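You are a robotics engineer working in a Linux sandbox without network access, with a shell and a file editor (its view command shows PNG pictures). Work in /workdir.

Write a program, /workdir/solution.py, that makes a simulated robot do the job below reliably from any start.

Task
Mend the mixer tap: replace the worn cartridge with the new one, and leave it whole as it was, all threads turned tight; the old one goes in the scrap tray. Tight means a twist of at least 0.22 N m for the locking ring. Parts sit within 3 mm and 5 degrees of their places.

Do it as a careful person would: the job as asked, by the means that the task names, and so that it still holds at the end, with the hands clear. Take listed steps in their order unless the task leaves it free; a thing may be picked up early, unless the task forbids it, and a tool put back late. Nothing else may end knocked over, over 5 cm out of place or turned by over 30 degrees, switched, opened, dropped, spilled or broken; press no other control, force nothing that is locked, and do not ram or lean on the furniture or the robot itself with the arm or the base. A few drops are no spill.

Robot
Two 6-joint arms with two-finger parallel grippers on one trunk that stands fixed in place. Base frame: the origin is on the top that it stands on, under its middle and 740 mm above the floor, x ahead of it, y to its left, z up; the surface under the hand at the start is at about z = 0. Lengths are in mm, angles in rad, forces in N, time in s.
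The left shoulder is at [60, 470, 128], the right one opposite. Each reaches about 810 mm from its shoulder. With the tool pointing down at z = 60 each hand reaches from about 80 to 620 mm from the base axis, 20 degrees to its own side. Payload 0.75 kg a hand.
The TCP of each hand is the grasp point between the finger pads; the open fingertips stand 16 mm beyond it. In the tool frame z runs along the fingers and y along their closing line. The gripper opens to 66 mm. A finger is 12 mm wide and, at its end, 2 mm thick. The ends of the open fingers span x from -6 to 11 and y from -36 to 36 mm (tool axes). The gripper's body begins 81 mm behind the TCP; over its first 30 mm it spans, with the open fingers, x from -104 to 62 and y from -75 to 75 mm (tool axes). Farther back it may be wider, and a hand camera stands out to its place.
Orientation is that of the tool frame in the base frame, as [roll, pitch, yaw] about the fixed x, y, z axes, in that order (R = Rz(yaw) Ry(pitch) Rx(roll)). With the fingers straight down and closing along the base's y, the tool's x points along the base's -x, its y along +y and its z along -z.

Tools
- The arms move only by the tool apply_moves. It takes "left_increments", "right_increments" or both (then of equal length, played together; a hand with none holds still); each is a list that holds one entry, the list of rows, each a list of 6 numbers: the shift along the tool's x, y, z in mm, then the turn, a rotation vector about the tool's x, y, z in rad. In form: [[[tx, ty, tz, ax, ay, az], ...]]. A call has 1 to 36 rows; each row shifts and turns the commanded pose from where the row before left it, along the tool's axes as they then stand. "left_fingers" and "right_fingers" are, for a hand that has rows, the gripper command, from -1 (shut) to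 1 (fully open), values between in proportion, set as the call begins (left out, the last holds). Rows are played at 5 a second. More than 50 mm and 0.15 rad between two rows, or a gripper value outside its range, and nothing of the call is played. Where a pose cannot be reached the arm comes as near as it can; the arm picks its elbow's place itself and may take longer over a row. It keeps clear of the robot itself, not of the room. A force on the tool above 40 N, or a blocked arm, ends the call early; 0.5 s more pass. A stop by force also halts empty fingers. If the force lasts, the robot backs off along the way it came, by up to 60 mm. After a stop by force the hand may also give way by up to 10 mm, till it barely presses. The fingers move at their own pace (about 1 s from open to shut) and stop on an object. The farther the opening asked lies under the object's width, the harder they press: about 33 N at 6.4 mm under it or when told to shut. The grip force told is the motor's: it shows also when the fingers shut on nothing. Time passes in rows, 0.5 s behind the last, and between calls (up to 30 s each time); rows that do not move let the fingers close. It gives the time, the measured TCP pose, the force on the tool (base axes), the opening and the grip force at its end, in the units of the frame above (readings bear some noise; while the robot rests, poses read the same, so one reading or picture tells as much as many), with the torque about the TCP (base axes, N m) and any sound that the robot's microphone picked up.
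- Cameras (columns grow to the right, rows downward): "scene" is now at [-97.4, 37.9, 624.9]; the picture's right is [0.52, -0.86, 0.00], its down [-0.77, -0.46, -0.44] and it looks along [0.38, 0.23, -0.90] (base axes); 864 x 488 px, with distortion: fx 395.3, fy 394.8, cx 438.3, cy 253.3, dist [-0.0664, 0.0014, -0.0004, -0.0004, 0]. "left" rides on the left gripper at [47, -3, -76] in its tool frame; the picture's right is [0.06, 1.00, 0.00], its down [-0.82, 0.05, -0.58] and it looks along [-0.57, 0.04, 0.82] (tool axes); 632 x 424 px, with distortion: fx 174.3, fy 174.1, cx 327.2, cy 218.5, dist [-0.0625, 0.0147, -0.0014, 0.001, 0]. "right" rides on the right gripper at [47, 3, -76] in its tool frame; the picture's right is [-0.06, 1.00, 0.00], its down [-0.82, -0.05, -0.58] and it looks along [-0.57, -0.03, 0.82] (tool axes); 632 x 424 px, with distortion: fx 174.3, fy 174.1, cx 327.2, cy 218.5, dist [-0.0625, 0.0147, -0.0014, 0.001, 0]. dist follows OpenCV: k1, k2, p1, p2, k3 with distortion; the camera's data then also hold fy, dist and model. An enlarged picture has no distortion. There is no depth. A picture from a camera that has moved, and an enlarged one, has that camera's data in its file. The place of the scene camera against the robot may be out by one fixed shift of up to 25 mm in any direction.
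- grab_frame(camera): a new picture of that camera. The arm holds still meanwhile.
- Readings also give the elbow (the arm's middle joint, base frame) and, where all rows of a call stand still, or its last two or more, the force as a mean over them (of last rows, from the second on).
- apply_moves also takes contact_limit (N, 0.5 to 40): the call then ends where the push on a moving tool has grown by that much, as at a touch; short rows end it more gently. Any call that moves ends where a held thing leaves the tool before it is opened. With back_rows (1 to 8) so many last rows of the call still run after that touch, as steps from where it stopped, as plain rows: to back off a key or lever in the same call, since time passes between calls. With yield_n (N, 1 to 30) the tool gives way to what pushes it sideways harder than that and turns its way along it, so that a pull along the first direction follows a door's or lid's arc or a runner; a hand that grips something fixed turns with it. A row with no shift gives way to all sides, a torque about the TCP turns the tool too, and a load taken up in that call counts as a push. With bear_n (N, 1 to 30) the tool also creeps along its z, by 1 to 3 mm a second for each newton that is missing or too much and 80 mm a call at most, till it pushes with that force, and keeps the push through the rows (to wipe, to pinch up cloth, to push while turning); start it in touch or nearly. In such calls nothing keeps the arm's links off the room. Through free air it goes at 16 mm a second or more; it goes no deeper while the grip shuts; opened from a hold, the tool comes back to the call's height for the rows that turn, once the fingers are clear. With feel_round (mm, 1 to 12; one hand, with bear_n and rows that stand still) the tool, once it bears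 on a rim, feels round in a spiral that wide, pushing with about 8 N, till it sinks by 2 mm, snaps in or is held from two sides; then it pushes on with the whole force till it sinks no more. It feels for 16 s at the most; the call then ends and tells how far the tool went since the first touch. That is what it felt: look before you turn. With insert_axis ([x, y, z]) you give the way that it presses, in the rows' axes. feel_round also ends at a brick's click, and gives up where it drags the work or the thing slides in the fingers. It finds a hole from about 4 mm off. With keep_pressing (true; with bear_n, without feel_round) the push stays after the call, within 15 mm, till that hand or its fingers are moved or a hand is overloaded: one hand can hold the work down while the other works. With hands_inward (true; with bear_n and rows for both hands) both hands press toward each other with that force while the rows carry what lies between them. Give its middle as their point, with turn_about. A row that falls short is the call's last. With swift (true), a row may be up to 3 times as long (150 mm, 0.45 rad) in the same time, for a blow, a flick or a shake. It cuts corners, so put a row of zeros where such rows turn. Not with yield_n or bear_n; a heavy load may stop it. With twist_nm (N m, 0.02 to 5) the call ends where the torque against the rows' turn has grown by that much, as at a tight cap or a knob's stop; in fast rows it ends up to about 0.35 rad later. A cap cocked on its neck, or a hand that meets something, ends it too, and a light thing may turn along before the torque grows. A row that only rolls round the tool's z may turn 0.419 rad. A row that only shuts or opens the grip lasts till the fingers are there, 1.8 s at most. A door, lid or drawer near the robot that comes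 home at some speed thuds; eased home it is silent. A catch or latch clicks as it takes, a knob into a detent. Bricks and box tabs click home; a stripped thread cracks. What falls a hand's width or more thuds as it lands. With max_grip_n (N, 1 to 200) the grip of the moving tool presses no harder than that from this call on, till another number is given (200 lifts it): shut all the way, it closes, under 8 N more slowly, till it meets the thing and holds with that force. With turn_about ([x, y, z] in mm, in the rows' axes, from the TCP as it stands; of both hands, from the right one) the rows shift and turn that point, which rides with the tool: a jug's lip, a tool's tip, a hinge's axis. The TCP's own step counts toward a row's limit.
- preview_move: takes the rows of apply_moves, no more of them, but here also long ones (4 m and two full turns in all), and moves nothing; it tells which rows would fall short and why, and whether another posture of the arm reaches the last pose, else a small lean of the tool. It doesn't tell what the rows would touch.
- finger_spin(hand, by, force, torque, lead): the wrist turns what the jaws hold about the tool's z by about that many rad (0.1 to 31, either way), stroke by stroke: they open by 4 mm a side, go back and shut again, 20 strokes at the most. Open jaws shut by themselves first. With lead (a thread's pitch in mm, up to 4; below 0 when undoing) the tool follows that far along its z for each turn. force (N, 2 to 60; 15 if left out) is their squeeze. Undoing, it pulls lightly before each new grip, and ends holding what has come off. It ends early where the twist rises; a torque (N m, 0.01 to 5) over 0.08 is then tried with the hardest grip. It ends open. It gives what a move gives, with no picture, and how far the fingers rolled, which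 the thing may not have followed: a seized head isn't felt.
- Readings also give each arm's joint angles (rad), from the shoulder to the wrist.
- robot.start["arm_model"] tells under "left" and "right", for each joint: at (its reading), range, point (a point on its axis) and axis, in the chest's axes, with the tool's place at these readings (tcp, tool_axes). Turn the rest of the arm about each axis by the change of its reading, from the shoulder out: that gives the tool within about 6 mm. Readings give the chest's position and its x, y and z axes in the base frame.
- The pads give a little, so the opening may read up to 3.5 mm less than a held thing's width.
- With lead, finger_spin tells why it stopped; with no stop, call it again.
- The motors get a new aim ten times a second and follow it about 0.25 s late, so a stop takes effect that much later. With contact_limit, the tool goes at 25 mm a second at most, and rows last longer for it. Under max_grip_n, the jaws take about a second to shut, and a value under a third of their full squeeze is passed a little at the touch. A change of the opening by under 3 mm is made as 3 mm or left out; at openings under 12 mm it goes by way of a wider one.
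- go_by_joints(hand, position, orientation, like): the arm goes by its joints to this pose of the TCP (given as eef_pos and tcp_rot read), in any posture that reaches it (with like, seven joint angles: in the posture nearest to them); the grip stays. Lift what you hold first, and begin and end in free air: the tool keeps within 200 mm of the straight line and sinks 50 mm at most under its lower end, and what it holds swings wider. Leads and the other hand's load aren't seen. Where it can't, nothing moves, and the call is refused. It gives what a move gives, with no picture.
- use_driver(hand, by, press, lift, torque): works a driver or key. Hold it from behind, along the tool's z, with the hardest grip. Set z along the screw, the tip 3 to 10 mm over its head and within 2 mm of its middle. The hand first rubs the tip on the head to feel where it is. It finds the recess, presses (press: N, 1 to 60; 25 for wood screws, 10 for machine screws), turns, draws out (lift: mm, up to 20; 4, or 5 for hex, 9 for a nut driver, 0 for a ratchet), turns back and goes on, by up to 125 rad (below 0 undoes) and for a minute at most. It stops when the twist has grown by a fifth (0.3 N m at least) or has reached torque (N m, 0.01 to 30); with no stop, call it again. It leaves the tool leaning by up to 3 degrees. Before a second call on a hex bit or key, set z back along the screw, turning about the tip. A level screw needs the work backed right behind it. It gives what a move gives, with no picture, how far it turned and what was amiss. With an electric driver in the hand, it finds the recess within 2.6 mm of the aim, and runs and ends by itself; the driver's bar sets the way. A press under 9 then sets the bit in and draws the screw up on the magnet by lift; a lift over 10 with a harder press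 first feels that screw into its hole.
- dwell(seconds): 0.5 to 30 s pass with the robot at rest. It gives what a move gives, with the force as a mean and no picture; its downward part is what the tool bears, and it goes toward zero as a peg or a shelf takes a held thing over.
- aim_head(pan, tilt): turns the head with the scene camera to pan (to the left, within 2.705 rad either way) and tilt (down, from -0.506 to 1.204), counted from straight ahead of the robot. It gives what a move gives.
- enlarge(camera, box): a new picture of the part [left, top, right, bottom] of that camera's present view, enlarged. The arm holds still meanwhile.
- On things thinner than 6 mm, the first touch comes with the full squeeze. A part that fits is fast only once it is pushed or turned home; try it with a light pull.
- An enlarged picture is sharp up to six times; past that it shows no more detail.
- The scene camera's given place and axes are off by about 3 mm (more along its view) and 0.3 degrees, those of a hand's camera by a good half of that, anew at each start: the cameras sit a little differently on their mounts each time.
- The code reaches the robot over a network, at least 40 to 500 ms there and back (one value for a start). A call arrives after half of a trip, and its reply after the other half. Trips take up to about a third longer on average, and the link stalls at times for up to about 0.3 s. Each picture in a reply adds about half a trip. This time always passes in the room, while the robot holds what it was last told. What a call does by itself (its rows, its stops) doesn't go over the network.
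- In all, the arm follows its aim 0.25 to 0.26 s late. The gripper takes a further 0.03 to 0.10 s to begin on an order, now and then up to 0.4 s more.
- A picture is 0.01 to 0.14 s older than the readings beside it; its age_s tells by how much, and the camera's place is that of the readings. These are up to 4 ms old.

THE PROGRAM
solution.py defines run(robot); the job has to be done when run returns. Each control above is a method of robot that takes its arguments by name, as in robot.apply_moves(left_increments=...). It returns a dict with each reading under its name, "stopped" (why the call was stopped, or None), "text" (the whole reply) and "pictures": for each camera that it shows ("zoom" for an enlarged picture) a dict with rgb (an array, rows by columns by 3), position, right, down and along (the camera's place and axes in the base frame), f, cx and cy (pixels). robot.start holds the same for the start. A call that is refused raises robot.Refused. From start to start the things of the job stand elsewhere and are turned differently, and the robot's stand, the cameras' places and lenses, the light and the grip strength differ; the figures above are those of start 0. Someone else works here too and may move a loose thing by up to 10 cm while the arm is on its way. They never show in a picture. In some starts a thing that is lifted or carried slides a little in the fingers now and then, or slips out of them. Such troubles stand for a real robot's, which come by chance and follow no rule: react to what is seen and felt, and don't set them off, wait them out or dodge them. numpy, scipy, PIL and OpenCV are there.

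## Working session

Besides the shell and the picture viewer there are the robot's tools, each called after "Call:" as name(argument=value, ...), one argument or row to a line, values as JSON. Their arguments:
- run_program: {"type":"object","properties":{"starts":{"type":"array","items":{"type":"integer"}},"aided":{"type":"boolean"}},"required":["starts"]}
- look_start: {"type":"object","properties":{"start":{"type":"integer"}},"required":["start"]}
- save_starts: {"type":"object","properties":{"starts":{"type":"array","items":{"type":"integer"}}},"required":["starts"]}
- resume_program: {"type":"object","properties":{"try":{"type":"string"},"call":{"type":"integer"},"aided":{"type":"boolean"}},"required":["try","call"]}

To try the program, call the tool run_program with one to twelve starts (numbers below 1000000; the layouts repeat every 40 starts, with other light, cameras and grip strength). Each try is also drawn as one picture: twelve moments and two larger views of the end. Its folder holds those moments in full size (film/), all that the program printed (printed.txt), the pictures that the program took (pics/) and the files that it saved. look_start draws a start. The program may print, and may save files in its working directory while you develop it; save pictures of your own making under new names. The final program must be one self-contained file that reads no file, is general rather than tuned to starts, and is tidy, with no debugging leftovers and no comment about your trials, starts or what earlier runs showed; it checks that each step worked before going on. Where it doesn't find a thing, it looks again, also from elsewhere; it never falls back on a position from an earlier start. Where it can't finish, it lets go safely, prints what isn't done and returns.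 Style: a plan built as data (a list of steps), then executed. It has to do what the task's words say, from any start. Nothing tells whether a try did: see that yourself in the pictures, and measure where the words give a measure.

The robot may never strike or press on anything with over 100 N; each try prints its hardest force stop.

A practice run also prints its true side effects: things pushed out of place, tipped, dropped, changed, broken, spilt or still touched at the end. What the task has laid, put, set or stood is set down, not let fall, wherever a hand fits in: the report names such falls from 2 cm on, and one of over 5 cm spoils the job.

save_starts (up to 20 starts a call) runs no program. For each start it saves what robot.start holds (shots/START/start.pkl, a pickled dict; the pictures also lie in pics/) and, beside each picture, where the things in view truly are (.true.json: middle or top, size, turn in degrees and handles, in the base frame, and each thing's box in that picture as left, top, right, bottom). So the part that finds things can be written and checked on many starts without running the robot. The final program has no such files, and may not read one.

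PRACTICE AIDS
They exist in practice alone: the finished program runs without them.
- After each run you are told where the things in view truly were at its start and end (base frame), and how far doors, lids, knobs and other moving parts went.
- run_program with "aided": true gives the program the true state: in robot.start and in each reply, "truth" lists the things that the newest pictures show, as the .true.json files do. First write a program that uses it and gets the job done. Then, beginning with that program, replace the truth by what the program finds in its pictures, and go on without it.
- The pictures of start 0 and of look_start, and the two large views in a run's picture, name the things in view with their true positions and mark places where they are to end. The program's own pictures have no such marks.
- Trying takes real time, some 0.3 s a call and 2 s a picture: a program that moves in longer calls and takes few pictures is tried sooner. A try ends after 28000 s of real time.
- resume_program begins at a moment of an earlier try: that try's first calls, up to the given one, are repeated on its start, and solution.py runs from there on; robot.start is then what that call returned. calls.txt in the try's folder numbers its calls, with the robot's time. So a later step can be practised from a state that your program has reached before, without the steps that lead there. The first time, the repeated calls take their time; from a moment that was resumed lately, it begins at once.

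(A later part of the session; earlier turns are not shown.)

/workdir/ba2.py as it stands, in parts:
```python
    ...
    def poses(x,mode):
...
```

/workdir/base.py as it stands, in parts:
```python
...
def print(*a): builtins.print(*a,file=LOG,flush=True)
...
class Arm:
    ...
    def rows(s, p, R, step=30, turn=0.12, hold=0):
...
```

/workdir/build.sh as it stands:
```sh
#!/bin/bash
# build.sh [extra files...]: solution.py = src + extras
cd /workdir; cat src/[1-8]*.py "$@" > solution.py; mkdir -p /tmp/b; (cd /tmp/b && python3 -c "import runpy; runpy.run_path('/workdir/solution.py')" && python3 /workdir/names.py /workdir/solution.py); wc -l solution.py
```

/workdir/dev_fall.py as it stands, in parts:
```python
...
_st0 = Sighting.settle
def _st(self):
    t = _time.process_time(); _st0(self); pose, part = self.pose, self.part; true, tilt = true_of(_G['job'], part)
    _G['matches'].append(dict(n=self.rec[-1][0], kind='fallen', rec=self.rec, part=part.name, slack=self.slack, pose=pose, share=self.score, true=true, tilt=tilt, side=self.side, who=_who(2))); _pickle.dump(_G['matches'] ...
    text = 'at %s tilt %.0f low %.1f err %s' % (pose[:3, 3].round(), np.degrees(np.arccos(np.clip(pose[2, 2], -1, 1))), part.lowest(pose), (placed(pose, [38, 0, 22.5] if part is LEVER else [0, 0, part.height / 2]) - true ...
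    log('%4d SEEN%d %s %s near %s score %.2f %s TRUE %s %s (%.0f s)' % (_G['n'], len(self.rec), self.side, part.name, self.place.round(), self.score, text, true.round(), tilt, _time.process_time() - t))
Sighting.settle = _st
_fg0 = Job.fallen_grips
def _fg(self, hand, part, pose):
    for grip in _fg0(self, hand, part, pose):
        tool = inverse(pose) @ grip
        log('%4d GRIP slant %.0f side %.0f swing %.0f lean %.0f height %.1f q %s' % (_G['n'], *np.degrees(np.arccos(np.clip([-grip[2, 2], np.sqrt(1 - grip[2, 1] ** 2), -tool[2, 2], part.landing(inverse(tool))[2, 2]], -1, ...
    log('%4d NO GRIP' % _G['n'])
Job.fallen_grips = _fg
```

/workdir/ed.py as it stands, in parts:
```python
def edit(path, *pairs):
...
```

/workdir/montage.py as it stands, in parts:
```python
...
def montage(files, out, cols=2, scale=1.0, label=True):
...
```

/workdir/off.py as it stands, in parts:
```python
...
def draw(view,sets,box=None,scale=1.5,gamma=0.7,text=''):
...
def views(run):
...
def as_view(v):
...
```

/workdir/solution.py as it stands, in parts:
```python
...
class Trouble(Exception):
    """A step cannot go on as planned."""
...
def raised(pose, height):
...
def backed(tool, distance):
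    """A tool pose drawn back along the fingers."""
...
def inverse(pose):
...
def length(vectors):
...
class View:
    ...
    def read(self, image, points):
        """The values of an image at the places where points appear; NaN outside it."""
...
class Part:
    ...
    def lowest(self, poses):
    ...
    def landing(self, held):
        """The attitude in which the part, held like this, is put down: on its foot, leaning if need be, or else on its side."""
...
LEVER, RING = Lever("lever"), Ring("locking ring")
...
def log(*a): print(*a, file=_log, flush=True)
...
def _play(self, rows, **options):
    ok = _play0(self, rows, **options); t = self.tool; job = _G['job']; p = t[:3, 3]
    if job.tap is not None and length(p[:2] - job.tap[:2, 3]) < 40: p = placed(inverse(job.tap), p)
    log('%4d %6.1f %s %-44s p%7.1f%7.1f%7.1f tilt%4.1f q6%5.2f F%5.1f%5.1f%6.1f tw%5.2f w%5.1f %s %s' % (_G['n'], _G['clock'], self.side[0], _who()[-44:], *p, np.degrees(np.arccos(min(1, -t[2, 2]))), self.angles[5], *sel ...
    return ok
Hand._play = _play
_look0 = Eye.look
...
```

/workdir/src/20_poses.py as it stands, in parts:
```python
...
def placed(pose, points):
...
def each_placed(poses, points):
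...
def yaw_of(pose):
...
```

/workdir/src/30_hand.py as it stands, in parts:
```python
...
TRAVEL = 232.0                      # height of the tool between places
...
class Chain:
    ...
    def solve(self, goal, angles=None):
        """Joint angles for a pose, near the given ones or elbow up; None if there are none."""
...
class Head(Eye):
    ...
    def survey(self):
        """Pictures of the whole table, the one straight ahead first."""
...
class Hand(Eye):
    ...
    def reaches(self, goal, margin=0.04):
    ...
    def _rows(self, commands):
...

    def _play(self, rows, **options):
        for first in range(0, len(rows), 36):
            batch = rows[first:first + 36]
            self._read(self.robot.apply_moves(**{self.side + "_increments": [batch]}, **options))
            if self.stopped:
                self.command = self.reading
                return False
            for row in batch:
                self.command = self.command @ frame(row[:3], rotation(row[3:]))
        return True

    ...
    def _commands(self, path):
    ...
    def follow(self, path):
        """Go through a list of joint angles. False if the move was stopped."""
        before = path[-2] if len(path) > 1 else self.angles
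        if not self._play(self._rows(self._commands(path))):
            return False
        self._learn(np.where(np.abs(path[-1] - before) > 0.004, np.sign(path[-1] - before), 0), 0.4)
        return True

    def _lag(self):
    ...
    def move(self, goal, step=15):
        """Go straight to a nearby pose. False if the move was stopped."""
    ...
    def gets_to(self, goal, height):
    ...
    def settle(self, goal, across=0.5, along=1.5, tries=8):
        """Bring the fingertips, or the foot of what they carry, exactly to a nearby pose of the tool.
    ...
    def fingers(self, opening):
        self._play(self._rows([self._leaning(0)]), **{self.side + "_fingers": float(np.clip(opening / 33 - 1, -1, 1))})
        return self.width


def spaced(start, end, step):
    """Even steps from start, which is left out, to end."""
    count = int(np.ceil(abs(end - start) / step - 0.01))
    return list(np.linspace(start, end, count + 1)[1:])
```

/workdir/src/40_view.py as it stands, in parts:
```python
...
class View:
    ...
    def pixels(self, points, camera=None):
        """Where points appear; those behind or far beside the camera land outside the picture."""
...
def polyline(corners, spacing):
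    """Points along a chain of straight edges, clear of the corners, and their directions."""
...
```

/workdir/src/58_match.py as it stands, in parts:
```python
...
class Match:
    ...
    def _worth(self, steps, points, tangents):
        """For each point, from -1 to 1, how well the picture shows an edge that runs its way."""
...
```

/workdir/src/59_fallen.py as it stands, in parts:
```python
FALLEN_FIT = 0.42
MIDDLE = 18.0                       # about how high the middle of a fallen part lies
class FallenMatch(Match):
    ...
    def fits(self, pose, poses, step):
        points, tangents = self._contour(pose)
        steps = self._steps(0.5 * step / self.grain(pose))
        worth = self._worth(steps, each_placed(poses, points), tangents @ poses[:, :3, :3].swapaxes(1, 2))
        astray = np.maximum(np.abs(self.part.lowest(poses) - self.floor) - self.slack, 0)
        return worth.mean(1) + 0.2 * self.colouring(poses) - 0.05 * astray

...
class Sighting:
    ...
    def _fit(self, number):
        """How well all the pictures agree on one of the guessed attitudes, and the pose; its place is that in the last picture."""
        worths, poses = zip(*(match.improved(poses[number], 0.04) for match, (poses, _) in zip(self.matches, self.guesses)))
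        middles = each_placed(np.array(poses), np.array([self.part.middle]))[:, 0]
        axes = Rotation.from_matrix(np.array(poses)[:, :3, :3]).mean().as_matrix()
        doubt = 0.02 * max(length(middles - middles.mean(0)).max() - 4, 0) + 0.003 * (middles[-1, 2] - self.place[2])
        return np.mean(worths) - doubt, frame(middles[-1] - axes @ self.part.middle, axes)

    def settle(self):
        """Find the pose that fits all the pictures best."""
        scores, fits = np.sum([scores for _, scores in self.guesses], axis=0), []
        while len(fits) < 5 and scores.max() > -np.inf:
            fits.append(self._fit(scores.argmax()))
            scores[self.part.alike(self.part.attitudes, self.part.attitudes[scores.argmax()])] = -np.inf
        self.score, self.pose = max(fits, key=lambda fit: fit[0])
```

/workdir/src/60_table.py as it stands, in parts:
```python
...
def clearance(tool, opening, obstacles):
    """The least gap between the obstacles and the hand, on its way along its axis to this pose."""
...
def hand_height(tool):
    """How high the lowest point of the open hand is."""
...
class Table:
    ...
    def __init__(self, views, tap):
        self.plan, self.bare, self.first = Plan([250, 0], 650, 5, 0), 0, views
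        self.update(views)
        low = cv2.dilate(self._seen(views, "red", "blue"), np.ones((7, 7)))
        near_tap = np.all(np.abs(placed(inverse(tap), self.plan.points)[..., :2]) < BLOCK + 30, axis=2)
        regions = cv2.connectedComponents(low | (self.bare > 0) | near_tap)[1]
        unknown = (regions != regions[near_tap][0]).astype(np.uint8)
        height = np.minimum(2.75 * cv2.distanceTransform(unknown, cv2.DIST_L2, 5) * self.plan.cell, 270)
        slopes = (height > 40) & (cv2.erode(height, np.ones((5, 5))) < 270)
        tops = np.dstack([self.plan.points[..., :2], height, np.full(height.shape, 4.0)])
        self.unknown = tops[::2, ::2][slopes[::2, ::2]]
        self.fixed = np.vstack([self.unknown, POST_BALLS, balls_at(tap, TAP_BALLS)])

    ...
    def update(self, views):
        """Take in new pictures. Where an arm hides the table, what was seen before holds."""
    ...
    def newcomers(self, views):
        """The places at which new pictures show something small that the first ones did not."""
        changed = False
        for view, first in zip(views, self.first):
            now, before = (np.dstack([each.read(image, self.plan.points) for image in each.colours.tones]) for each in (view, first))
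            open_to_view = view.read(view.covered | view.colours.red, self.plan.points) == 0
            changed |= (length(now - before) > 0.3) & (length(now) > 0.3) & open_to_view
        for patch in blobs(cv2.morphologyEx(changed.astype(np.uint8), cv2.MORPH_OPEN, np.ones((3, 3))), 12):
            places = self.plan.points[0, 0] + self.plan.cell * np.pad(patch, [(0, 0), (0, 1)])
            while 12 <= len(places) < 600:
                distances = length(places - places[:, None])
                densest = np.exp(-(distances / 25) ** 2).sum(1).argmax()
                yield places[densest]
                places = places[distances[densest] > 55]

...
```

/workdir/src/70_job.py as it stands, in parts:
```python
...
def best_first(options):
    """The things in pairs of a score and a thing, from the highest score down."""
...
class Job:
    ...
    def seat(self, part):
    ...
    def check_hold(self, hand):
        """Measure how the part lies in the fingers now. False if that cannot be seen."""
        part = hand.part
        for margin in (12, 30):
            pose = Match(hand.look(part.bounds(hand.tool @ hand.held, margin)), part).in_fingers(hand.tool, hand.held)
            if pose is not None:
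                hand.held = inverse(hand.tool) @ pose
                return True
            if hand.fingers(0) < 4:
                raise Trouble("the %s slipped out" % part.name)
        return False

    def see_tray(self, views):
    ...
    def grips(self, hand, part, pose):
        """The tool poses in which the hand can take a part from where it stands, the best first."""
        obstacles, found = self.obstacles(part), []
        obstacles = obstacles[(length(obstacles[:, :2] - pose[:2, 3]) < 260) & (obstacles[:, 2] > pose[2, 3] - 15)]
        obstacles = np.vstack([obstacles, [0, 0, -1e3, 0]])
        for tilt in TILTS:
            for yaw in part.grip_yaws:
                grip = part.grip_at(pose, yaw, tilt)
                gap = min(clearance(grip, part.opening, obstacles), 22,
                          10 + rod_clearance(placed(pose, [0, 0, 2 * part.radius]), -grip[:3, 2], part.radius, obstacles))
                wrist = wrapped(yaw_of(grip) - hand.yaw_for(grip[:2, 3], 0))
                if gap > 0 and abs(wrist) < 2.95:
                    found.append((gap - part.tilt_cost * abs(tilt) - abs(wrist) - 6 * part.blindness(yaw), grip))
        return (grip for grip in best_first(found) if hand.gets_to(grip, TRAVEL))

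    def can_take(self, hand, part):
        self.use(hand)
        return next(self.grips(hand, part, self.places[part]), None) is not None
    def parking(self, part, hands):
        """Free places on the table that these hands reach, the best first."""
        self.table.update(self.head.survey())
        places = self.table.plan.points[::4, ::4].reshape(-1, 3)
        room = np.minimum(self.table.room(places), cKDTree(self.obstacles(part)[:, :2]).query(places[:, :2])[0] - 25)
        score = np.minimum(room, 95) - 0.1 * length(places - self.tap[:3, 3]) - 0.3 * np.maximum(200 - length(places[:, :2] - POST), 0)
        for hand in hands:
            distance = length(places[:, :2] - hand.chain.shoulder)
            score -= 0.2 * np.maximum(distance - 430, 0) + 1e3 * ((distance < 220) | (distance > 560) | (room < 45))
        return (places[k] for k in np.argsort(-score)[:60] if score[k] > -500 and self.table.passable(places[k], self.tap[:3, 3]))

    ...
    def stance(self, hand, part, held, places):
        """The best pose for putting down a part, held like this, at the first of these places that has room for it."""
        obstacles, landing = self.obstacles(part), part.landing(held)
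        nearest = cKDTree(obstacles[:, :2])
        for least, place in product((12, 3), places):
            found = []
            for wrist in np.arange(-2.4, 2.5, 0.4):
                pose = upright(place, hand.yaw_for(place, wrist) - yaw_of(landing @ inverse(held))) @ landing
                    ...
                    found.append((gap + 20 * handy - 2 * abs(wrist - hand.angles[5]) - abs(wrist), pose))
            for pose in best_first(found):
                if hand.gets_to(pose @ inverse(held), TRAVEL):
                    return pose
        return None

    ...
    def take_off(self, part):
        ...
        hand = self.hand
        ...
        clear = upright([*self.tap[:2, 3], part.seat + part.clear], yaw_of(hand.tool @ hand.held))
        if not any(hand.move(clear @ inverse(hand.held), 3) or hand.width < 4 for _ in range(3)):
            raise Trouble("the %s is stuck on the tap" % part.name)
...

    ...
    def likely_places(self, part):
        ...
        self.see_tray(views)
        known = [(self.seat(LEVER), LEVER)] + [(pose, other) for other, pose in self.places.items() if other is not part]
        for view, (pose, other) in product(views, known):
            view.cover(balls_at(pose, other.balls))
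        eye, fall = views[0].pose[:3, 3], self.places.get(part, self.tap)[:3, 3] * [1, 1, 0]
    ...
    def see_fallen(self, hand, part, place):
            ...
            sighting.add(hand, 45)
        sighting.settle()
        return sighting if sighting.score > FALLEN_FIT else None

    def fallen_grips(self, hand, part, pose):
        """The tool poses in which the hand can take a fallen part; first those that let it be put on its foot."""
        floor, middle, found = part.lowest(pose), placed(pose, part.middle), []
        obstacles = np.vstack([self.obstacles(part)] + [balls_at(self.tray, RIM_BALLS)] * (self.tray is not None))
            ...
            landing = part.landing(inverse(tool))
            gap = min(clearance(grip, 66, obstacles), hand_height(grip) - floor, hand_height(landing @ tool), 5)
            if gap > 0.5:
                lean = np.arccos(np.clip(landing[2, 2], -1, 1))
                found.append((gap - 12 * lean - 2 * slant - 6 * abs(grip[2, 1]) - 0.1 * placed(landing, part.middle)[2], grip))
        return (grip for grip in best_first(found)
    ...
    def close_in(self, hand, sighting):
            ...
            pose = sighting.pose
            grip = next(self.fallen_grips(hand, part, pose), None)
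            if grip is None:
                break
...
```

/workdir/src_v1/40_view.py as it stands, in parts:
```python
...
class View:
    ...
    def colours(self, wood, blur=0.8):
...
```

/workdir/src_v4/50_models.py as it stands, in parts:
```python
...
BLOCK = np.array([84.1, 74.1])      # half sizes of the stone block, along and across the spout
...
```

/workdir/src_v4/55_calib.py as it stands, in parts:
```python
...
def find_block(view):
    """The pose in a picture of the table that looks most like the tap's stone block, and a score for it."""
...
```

View /workdir/v/a.png

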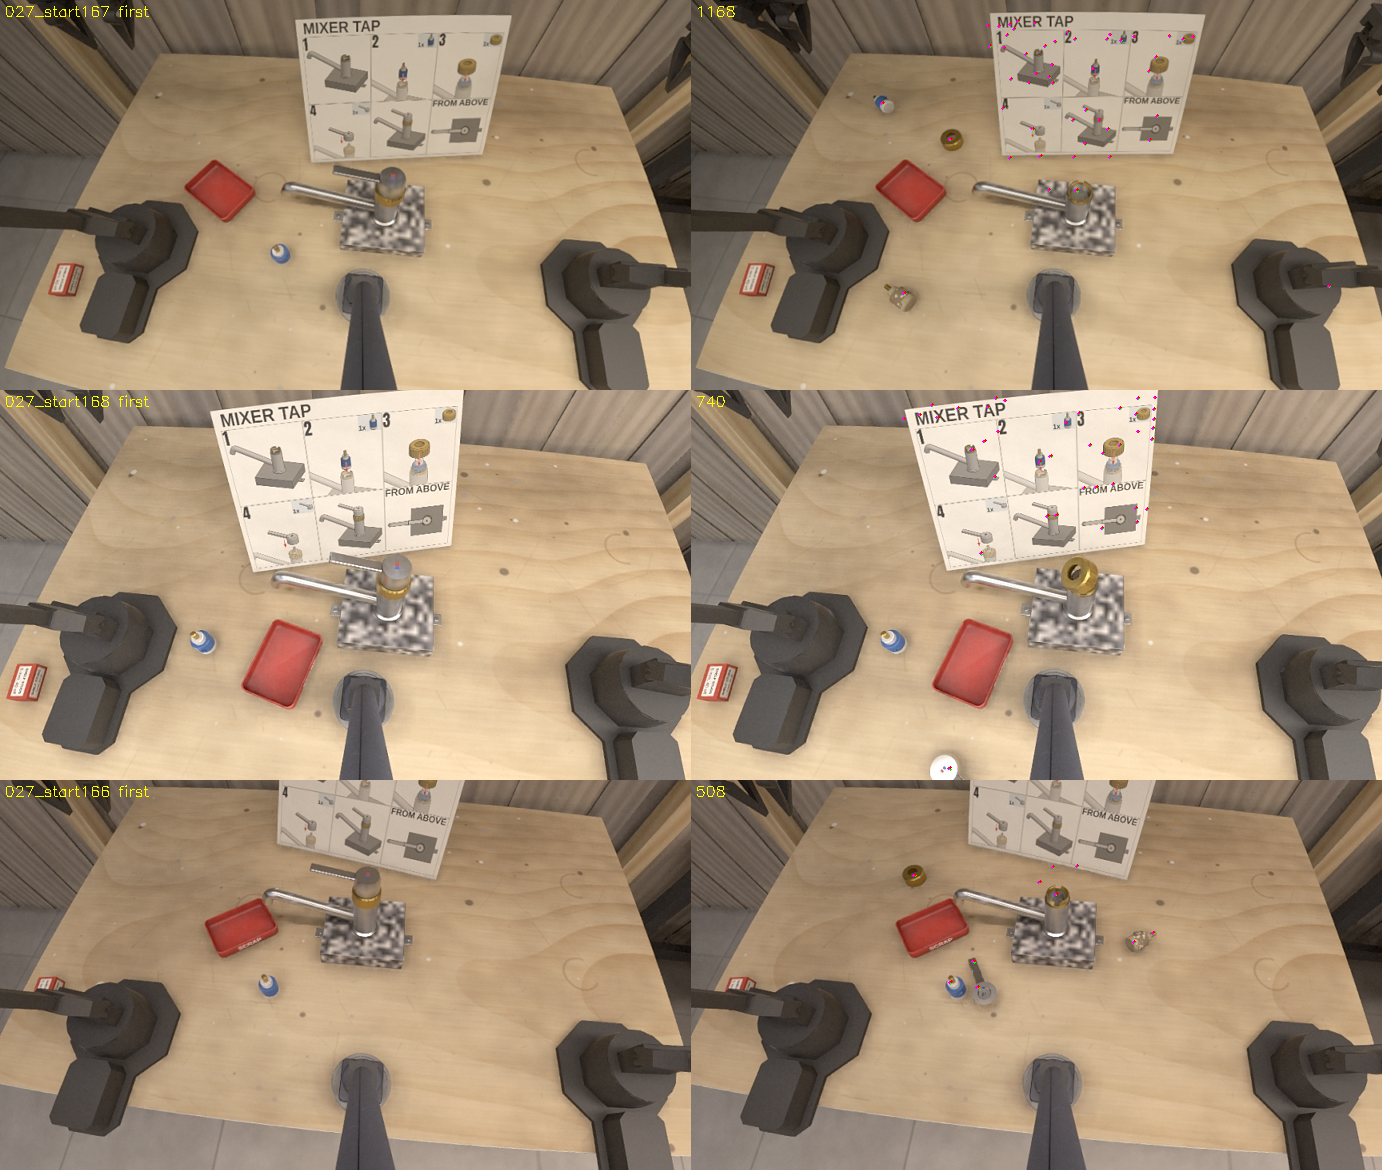

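```bash
cd /workdir && python3 - <<'EOF'
from ed import edit
edit('src/30_hand.py',
("""            batch = rows[first:first + 36]
""","""            batch = [[round(value, 1 if k < 3 else 4) for k, value in enumerate(row)] for row in rows[first:first + 36]]
"""),
("""    def _play(self, rows, **options):
""","""    def _play(self, rows, **options):
        \"\"\"Play rows, rounded as finely as the robot takes them. False if the move was stopped.\"\"\"
"""),
("""        if not self._play(self._rows(self._commands(path))):
            return False
""","""        if not self._play(self._rows(self._commands(path))):
            if self.part is not None and "left the tool" in self.stopped:
                self.feel_hold()
            return False
"""),
("""        return self.width

""","""        return self.width

    def feel_hold(self):
        if self.fingers(0) < 4:
            raise Trouble("the %s slipped out" % self.part.name)

"""))
edit('src/59_fallen.py',("FALLEN_FIT = 0.42","FALLEN_FIT = 0.33"),
("""        doubt = 0.02 * max(length(middles - middles.mean(0)).max() - 4, 0) + 0.003 * (middles[-1, 2] - self.place[2])
""","""        scatter, height = length(middles - middles.mean(0)).max(), middles[-1, 2] - self.place[2]
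        doubt = 0.02 * max(scatter - 4, 0) + 0.003 * height + 0.005 * self.slack
"""),
("""        \"\"\"Find the pose that fits all the pictures best.\"\"\"""","""        \"\"\"Find the pose that fits all the pictures best. False if none fits well.\"\"\""""),
("""        self.score, self.pose = max(fits, key=lambda fit: fit[0])
""","""        self.score, self.pose = max(fits, key=lambda fit: fit[0])
        return self.score > FALLEN_FIT
"""))
edit('src/60_table.py',
("""        height = np.minimum(2.75""","""        self.open = cv2.dilate(unknown, np.ones((3, 3))) == 0
        height = np.minimum(2.75"""),
("""            open_to_view = view.read(view.covered | view.colours.red, self.plan.points) == 0
""","""            open_to_view = self.open & (view.read(view.covered | view.colours.red, self.plan.points) == 0)
"""))
edit('src/70_job.py',
("""            if hand.fingers(0) < 4:
                raise Trouble("the %s slipped out" % part.name)
        return False
""","""            hand.feel_hold()
        return False
"""),
("""        if not any(hand.move(clear @ inverse(hand.held), 3) or hand.width < 4 for _ in range(3)):""","""        if not any(hand.move(clear @ inverse(hand.held), 3) for _ in range(3)):"""),
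("""        self.table.update(self.head.survey())
        places = self.table.plan.points[::4, ::4].reshape(-1, 3)
        room = np.minimum(self.table.room(places), cKDTree(self.obstacles(part)[:, :2]).query(places[:, :2])[0] - 25)
""","""        self.table.update(self.head.survey())
        obstacles, nearest = (self.obstacles(None), 300) if part in self.fallen else (self.obstacles(part), 220)
        places = self.table.plan.points[::4, ::4].reshape(-1, 3)
        room = np.minimum(self.table.room(places), cKDTree(obstacles[:, :2]).query(places[:, :2])[0] - 25)
"""),
("1e3 * ((distance < 220) | (distance > 560)","1e3 * ((distance < nearest) | (distance > 560)"),
("""            for pose in best_first(found):
                if hand.gets_to(pose @ inverse(held), TRAVEL):
                    return pose
""","""            lying = landing[2, 2] < 0.5 and least > 3
            for pose in best_first(found)[:3 if lying else None]:
                if hand.gets_to(pose @ inverse(held), TRAVEL) and (not lying or self.fallen_grip(self.hand, part, pose, 1) is not None):
                    return pose
"""),
("""        known = [(self.seat(LEVER), LEVER)] + [(pose, other) for other, pose in self.places.items() if other is not part]
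        for view, (pose, other) in product(views, known):
""","""        known = [(other, self.seat(other)) for other in (LEVER, RING)] + [item for item in self.places.items() if item[0] is not part]
        for view, (other, pose) in product(views, known):
"""),
("""        sighting.settle()
        return sighting if sighting.score > FALLEN_FIT else None
""","""        return sighting if sighting.settle() else None
"""),
("""    def fallen_grips(self, hand, part, pose):
        \"\"\"The tool poses in which the hand can take a fallen part; first those that let it be put on its foot.\"\"\"
""","""    def fallen_grip(self, hand, part, pose, most_lean=np.pi):
        \"\"\"The best pose in which the hand can take a fallen part, so that it is put down with little lean; or None.\"\"\"
"""),
("""            gap = min(clearance(grip, 66, obstacles), hand_height(grip) - floor, hand_height(landing @ tool), 5)
            if gap > 0.5:
                lean = np.arccos(np.clip(landing[2, 2], -1, 1))
""","""            gap = min(clearance(grip, 66, obstacles), hand_height(grip) - floor, hand_height(landing @ tool), 5)
            lean = np.arccos(np.clip(landing[2, 2], -1, 1))
            if gap > 0.5 and lean < most_lean:
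"""),
("""        return (grip for grip in best_first(found)
                if all(clearance(raised(backed(grip, 55), z), 66, obstacles) > 5 for z in range(0, 200, 40))
                and hand.reaches(grip, 0.08) and hand.gets_to(backed(grip, 55), TRAVEL) and hand.gets_to(grip, TRAVEL))
""","""        for grip in best_first(found):
            start = backed(grip, 55)
            if all(clearance(raised(start, z), 66, obstacles) > 5 for z in range(0, 200, 40)):
                if hand.reaches(grip, 0.08) and hand.gets_to(start, TRAVEL) and hand.gets_to(grip, TRAVEL):
                    return grip
        return None
"""),
("""            grip = next(self.fallen_grips(hand, part, pose), None)
""","""            grip = self.fallen_grip(hand, part, pose)
"""),
("""            sighting.settle()
            if part.alike""","""            if not sighting.settle():
                raise Trouble("the %s is no longer where it was seen" % part.name)
            if part.alike"""))
s=open('dev_fall.py').read()
s=s[:s.index("_fg0 =")]+'''_fg0 = Job.fallen_grip
def _fg(self, hand, part, pose, most=np.pi):
    t = _time.process_time(); grip = _fg0(self, hand, part, pose, most)
    if grip is None: log('%4d NO GRIP %s most %.1f (%.1f s)' % (_G['n'], pose[:3, 3].round(), most, _time.process_time() - t)); return
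    tool = inverse(pose) @ grip
    log('%4d GRIP%s slant %.0f side %.0f swing %.0f lean %.0f height %.1f q %s' % (_G['n'], '?' * (most < 3), *np.degrees(np.arccos(np.clip([-grip[2, 2], np.sqrt(1 - grip[2, 1] ** 2), -tool[2, 2], part.landing(inverse(tool))[2, 2]], -1, 1))), hand_height(grip) - part.lowest(pose), hand.true.solve(grip))); return grip
Job.fallen_grip = _fg
'''
s=s.replace("t = _time.process_time(); _st0(self);","t = _time.process_time(); ok = _st0(self);").replace("Sighting.settle = _st","    return ok\nSighting.settle = _st")
open('dev_fall.py','w').write(s)
EOF
python3 lg.py 027 166 'in_fingers|check_hold' 0 300 | head -12; python3 lg.py 027 171 'MATCH.*turn_over'; sed -n 1093,1096p solution.py
```

```text
 55 picture left drop/fetch/take_off/check_hold
 55 MATCH drop/fetch/take_off/check_hold lever share 0.98 at [313.6 13.7 183.8] off [-0.2 -0.1 -0.9] turn [ 0.4 -0.3 -0.5] held [ 0.6 0. 23.4] (0.1 s)
 119 picture left recover/stand_up/turn_over/put_aside/carry/check_hold
 119 MATCH recover/stand_up/turn_over/put_aside/carry/check_hold lever share 0.40 none (0.1 s)
120 l carry/check_hold/fingers p 139.9 78.6 56.7 tilt 3.1 q6 0.00 F -0.9 1.3 -3.9 tw 0.03 w 42.5
 121 picture left recover/stand_up/turn_over/put_aside/carry/check_hold
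 121 MATCH recover/stand_up/turn_over/put_aside/carry/check_hold lever share 0.55 none (0.1 s)
122 l carry/check_hold/fingers p 139.9 78.4 56.9 tilt 3.0 q6 0.00 F -0.3 0.3 -3.3 tw 0.03 w 42.5
 262 picture left recover/stand_up/turn_over/put_aside/carry/check_hold
 262 MATCH recover/stand_up/turn_over/put_aside/carry/check_hold lever share 0.00 none (0.1 s)
263 l carry/check_hold/fingers p 34.4 233.2 70.1 tilt48.3 q6-2.25 F 1.6 -3.2 -1.8 tw 0.01 w 0.0
 263 TROUBLE recover/stand_up/turn_over/put_aside/carry/check_hold: the lever slipped out
 123 MATCH recover/stand_up/turn_over/put_aside/carry/check_hold lever share 0.42 none (0.1 s)
 125 MATCH recover/stand_up/turn_over/put_aside/carry/check_hold lever share 0.43 none (0.1 s)
 280 MATCH recover/stand_up/turn_over/put_aside/carry/check_hold locking ring share 0.82 at [440.6 430.2 54. ] off [ 1.4 -3.5 -0.2] turn [-0.6 -0.6 0. ] held [-8.2 0.5 2.7] (0.2 s)
 347 MATCH recover/stand_up/turn_over/put_aside/carry/check_hold locking ring share 0.86 at [443.5 425.3 29.5] off [-1.5 -1. -1.3] turn [ 0. 1.4 -0. ] held [-8.1 0.6 15.1] (0.2 s)
 471 MATCH recover/stand_up/turn_over/put_aside/carry/check_hold worn cartridge share 0.78 at [201.3 250.8 28.7] off [ 1. 0.5 -2.7] turn [ 1.8 -0.6 -1.7] held [-17.1 -1. 23.4] (0.3 s)
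        points, tangents = (values[::3] for values in self._facing(pose, self._round_edges(pose)))
        steps = self._steps(0.5 * step / self.grain(pose))
        return self._worth(steps, each_placed(poses, points), tangents @ poses[:, :3, :3].swapaxes(1, 2)).mean(1)
```

```bash
cd /workdir && python3 - <<'EOF'
from ed import edit
edit('src/58_match.py',("""        return self._worth(steps, each_placed(poses, points), tangents @ poses[:, :3, :3].swapaxes(1, 2)).mean(1)
""","""        worth = self._worth(steps, each_placed(poses, points), tangents @ poses[:, :3, :3].swapaxes(1, 2))
        return worth.sum(1) / max(len(points), 1)
"""))
EOF
./build.sh dev_tail.py dev_fall.py dev_drop.py; rm -rf runs/024_*/pics runs/026_*/pics
```

```text
2258 solution.py
```

Call:
run_program(
  starts=[174,175,176,177,178,179,98,99],
  aided=true,
)

```text
start 174: the program ran to its end; ended at 1055 s after 560 calls; force stops 0; side effects: mx cartridge was dropped, not set down; mx ring was dropped, not set down; mx worn was dropped, not set down; mx lever was dropped, not set down; picture: runs/028_start174/film.png
truly, at the start (base frame, mm): new cartridge middle [191.0, 91.0, 34.0], turned 134.0 degrees; locking ring middle [80.0, 180.0, 141.0], turned 90.0 degrees; tap lever middle [80.0, 142.0, 177.0], turned 90.0 degrees; tray top [189.0, -124.0, 4.0], turned 92.0 degrees; shelf stud box middle [290.0, -470.0, 14.0], turned 8.0 degrees
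truly, at the end (base frame, mm): new cartridge middle [178.0, 286.0, 18.0], turned -152.0 degrees; locking ring middle [329.0, 458.0, 12.0], turned 177.0 degrees; tap lever middle [136.0, 378.0, 17.0], turned -118.0 degrees; worn cartridge middle [293.0, 159.0, 34.0], turned 33.0 degrees; tray top [189.0, -124.0, 4.0], turned 92.0 degrees; shelf stud box middle [290.0, -470.0, 14.0], turned 8.0 degrees
recover: the lever has fallen where it cannot be seen or reached
recover: the right arm cannot reach there
LOST lever [123.39 376.01  17.  ] 90
RECOVERED locking ring 0 468.3
RECOVERED worn cartridge 0 780.5
recover: the right arm cannot reach there
recover: the right arm cannot reach there
LOST new cartridge [165.39 284.01  18.  ] 90
The tap is mended.
calls 560 clock 1054.5 real 821 MB 416

start 175: the program ran to its end; ended at 611 s after 374 calls; force stops 0; side effects: mx worn was dropped, not set down; mx ring was dropped, not set down; mx lever was dropped, not set down; mx cartridge was dropped, not set down; picture: runs/028_start175/film.png
truly, at the start (base frame, mm): new cartridge middle [165.0, 11.0, 34.0], turned 34.0 degrees; locking ring middle [80.0, 180.0, 141.0], turned 90.0 degrees; tap lever middle [80.0, 142.0, 177.0], turned 90.0 degrees; tray top [192.0, -138.0, 4.0], turned 87.0 degrees; shelf stud box middle [290.0, -470.0, 14.0], turned 8.0 degrees
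truly, at the end (base frame, mm): new cartridge middle [174.0, 247.0, 18.0], turned 11.0 degrees; locking ring middle [454.0, 343.0, 12.0], turned -178.0 degrees; tap lever middle [421.0, 268.0, 23.0], turned 149.0 degrees; worn cartridge middle [85.0, 18.0, 21.0], turned 72.0 degrees; tray top [192.0, -138.0, 4.0], turned 87.0 degrees; shelf stud box middle [290.0, -470.0, 14.0], turned 8.0 degrees
recover: the right arm cannot reach there
recover: the right arm cannot reach there
LOST lever [420.9  266.98  23.  ] 0
RECOVERED locking ring 0 318.9
recover: the right arm cannot reach there
recover: the right arm cannot reach there
LOST worn cartridge [84.9  16.98 21.  ] 90
recover: the right arm cannot reach there
recover: the right arm cannot reach there
LOST new cartridge [173.9  245.98  18.  ] 90
The tap is mended.
calls 374 clock 610.6 real 481 MB 280

start 176: the program ran to its end; ended at 1303 s after 697 calls; force stops 0; side effects: mx worn was dropped, not set down; mx cartridge was dropped, not set down; mx ring was dropped, not set down; mx lever was dropped, not set down; picture: runs/028_start176/film.png
truly, at the start (base frame, mm): new cartridge middle [9.0, 281.0, 34.0], turned 69.0 degrees; locking ring middle [170.0, -30.0, 141.0], turned -90.0 degrees; tap lever middle [170.0, 8.0, 177.0], turned -90.0 degrees; tray top [160.0, 239.0, 4.0], turned -97.0 degrees; scrap tray middle [160.0, 239.0, 13.0], turned -97.0 degrees
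truly, at the end (base frame, mm): new cartridge middle [316.0, 296.0, 34.0], turned 156.0 degrees; locking ring middle [74.0, -316.0, 12.0], turned -146.0 degrees; tap lever middle [118.0, 217.0, 27.0], turned 4.0 degrees; worn cartridge middle [138.0, 27.0, 72.0], turned 179.0 degrees; tray top [162.0, 243.0, 4.0], turned -98.0 degrees; scrap tray middle [162.0, 243.0, 13.0], turned -98.0 degrees; leaflet middle [463.0, -14.0, 133.0], turned -80.0 degrees
RECOVERED lever 0 155.3
recover: the locking ring has fallen where it cannot be seen or reached
recover: the locking ring has fallen where it cannot be seen or reached
LOST locking ring [  71.84 -323.59   12.  ] 180
RECOVERED worn cartridge 0 994.7
RECOVERED new cartridge 0 1302.8
The tap is mended.
calls 697 clock 1302.8 real 938 MB 425

start 177: the program ran to its end; ended at 1174 s after 635 calls; force stops 0; side effects: mx cartridge was dropped, not set down; mx lever was dropped, not set down; mx ring was dropped, not set down; picture: runs/028_start177/film.png
truly, at the start (base frame, mm): new cartridge middle [58.0, 119.0, 34.0], turned 26.0 degrees; locking ring middle [170.0, -30.0, 141.0], turned -90.0 degrees; tap lever middle [170.0, 8.0, 177.0], turned -90.0 degrees; tray top [195.0, 278.0, 4.0], turned 31.0 degrees; scrap tray middle [195.0, 278.0, 13.0], turned 31.0 degrees
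truly, at the end (base frame, mm): new cartridge middle [380.0, 255.0, 34.0], turned 117.0 degrees; locking ring middle [-65.0, 128.0, 12.0], turned -127.0 degrees; tap lever middle [120.0, 127.0, 16.0], turned 174.0 degrees; worn cartridge middle [-145.0, 230.0, 34.0], turned 2.0 degrees; tray top [195.0, 278.0, 4.0], turned 31.0 degrees; scrap tray middle [195.0, 278.0, 13.0], turned 31.0 degrees; leaflet middle [431.0, -67.0, 133.0], turned -69.0 degrees
recover: the lever has fallen where it cannot be seen or reached
recover: the lever has fallen where it cannot be seen or reached
LOST lever [122.76 124.29  16.  ] 174
RECOVERED locking ring 0 788.8
RECOVERED worn cartridge 0 969.7
RECOVERED new cartridge 0 1174.0
The tap is mended.
calls 635 clock 1174.0 real 935 MB 416

start 178: the program ran to its end; ended at 16 s after 16 calls; force stops 0; side effects: none; picture: runs/028_start178/film.png
truly, at the start (base frame, mm): new cartridge middle [240.0, 222.0, 34.0], turned 131.0 degrees; locking ring middle [320.0, 20.0, 141.0], turned -90.0 degrees; tap lever middle [320.0, 58.0, 177.0], turned -90.0 degrees; tray top [224.0, 399.0, 4.0], turned -115.0 degrees; scrap tray middle [224.0, 399.0, 13.0], turned -115.0 degrees; leaflet middle [563.0, 120.0, 133.0], turned -86.0 degrees
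truly, at the end (base frame, mm): new cartridge middle [240.0, 222.0, 34.0], turned 131.0 degrees; locking ring middle [320.0, 20.0, 141.0], turned -90.0 degrees; tap lever middle [320.0, 58.0, 177.0], turned -90.0 degrees; tray top [224.0, 399.0, 4.0], turned -115.0 degrees; scrap tray middle [224.0, 399.0, 13.0], turned -115.0 degrees; shelf stud box middle [110.0, 670.0, 14.0], turned -172.0 degrees
Trouble: neither arm reaches the tap.
Trouble: neither arm reaches the tap.
Not done: find the tap; measure the arm against the tap; find the new cartridge; drop; recover; drop; recover; drop; recover; drop; recover.
calls 16 clock 15.8 real 14 MB 178

start 179: the program ran to its end; ended at 1641 s after 775 calls; force stops 0; side effects: mx worn was dropped, not set down; picture: runs/028_start179/film.png
truly, at the start (base frame, mm): new cartridge middle [30.0, 112.0, 34.0], turned 8.0 degrees; locking ring middle [170.0, -30.0, 141.0], turned -90.0 degrees; tap lever middle [170.0, 8.0, 177.0], turned -90.0 degrees; tray top [145.0, 229.0, 4.0], turned -75.0 degrees; leaflet middle [369.0, 58.0, 133.0], turned -88.0 degrees; scrap tray middle [145.0, 229.0, 13.0], turned -75.0 degrees
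truly, at the end (base frame, mm): new cartridge middle [-28.0, 196.0, 34.0], turned -55.0 degrees; locking ring middle [26.0, 108.0, 12.0], turned -85.0 degrees; tap lever middle [75.0, -16.0, 16.0], turned 97.0 degrees; worn cartridge middle [-69.0, 324.0, 18.0], turned 151.0 degrees; tray top [145.0, 229.0, 4.0], turned -75.0 degrees; scrap tray middle [145.0, 229.0, 13.0], turned -75.0 degrees
recover: the lever has fallen where it cannot be seen or reached
recover: the lever has fallen where it cannot be seen or reached
LOST lever [ 87.51 -13.76  16.  ] 174
recover: the locking ring has fallen where it cannot be seen or reached
recover: the right arm cannot reach there
LOST locking ring [ 38.51 110.24  12.  ] 180
RECOVERED worn cartridge 90 1364.5
Trouble: the new cartridge cannot be picked up.
Trouble: the new cartridge cannot be picked up.
Not done: drop; recover.
calls 775 clock 1641.0 real 1282 MB 472

start 98: the program ran to its end; ended at 916 s after 493 calls; force stops 0; side effects: none; picture: runs/028_start98/film.png
truly, at the start (base frame, mm): new cartridge middle [240.0, 222.0, 34.0], turned 131.0 degrees; locking ring middle [320.0, 20.0, 141.0], turned -90.0 degrees; tap lever middle [320.0, 58.0, 177.0], turned -90.0 degrees; tray top [224.0, 399.0, 4.0], turned -115.0 degrees; scrap tray middle [224.0, 399.0, 13.0], turned -115.0 degrees
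truly, at the end (base frame, mm): new cartridge middle [389.0, 503.0, 34.0], turned -134.0 degrees; locking ring middle [339.0, 328.0, 12.0], turned -50.0 degrees; tap lever middle [-31.0, 217.0, 23.0], turned 16.0 degrees; worn cartridge middle [127.0, 157.0, 34.0], turned -163.0 degrees; tray top [224.0, 399.0, 4.0], turned -115.0 degrees; scrap tray middle [224.0, 399.0, 13.0], turned -115.0 degrees; leaflet middle [571.0, 120.0, 133.0], turned -86.0 degrees; shelf stud box middle [110.0, 670.0, 14.0], turned -172.0 degrees
RECOVERED lever 0 141.4
RECOVERED locking ring 0 615.6
RECOVERED worn cartridge 0 822.0
RECOVERED new cartridge 0 915.2
The tap is mended.
calls 493 clock 915.2 real 690 MB 397

start 99: the program ran to its end; ended at 1208 s after 915 calls; force stops 0; side effects: mx lever was dropped, not set down; mx ring was dropped, not set down; mx worn was dropped, not set down; mx cartridge was dropped, not set down; picture: runs/028_start99/film.png
truly, at the start (base frame, mm): new cartridge middle [30.0, 112.0, 34.0], turned 8.0 degrees; locking ring middle [170.0, -30.0, 141.0], turned -90.0 degrees; tap lever middle [170.0, 8.0, 177.0], turned -90.0 degrees; tray top [145.0, 229.0, 4.0], turned -75.0 degrees; leaflet middle [369.0, 58.0, 133.0], turned -88.0 degrees; scrap tray middle [145.0, 229.0, 13.0], turned -75.0 degrees
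truly, at the end (base frame, mm): new cartridge middle [53.0, 148.0, 34.0], turned 179.0 degrees; locking ring middle [379.0, 384.0, 12.0], turned -129.0 degrees; tap lever middle [-148.0, 323.0, 16.0], turned -67.0 degrees; worn cartridge middle [-30.0, -228.0, 18.0], turned 22.0 degrees; scrap tray middle [146.0, 229.0, 13.0], turned -75.0 degrees; leaflet middle [415.0, 63.0, 133.0], turned -80.0 degrees
recover: the left hand met something
recover: the left hand met something
LOST lever [-135.83  326.41   16.  ] 174
RECOVERED locking ring 0 348.3
recover: there is no room for the worn cartridge
recover: there is no room for the worn cartridge
LOST worn cartridge [ -22.83 -231.59   51.  ] 87
RECOVERED new cartridge 0 1207.3
The tap is mended.
calls 915 clock 1207.3 real 997 MB 409
```

```bash
cd /workdir && cat > t1.py <<'EOF'
from off import *
V=views('028_start178'); ims=[]
for v in V[:4]:
    view=as_view(v); pose,score=find_block(view); print(v['n'],v['who'],pose[:3,3],np.degrees(yaw_of(pose)).round(),score,v['wood'])
    c=np.column_stack([BLOCK*[[1,1],[-1,1],[-1,-1],[1,-1],[1,1]],np.full(5,40)]); ims.append(draw(view,[view.pixels(placed(pose,polyline(c,6)[0]))],scale=0.8,gamma=1,text='%.2f'%score))
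    if v['n']==6: col=view.colours
m=np.dstack([col.grey,col.wood,col.dark]).astype(np.uint8)*255; ims.append(cv2.resize(m,None,fx=0.8,fy=0.8))
montage(ims,'v/a.png',2)
EOF
python3 t1.py
```

```text
2 find_tap/survey [315.  15.   0.] 90.0 1.319641 [5.38 5.15 4.81]
4 find_tap/survey [305.  15.   0.] 90.0 1.3181167 [5.38 5.15 4.81]
6 find_tap/survey [330.  10.   0.] 90.0 1.3635824 [5.38 5.15 4.81]
7 find_tap [520. -25.   0.] 90.0 1.0465194 [5.38 5.15 4.81]
```

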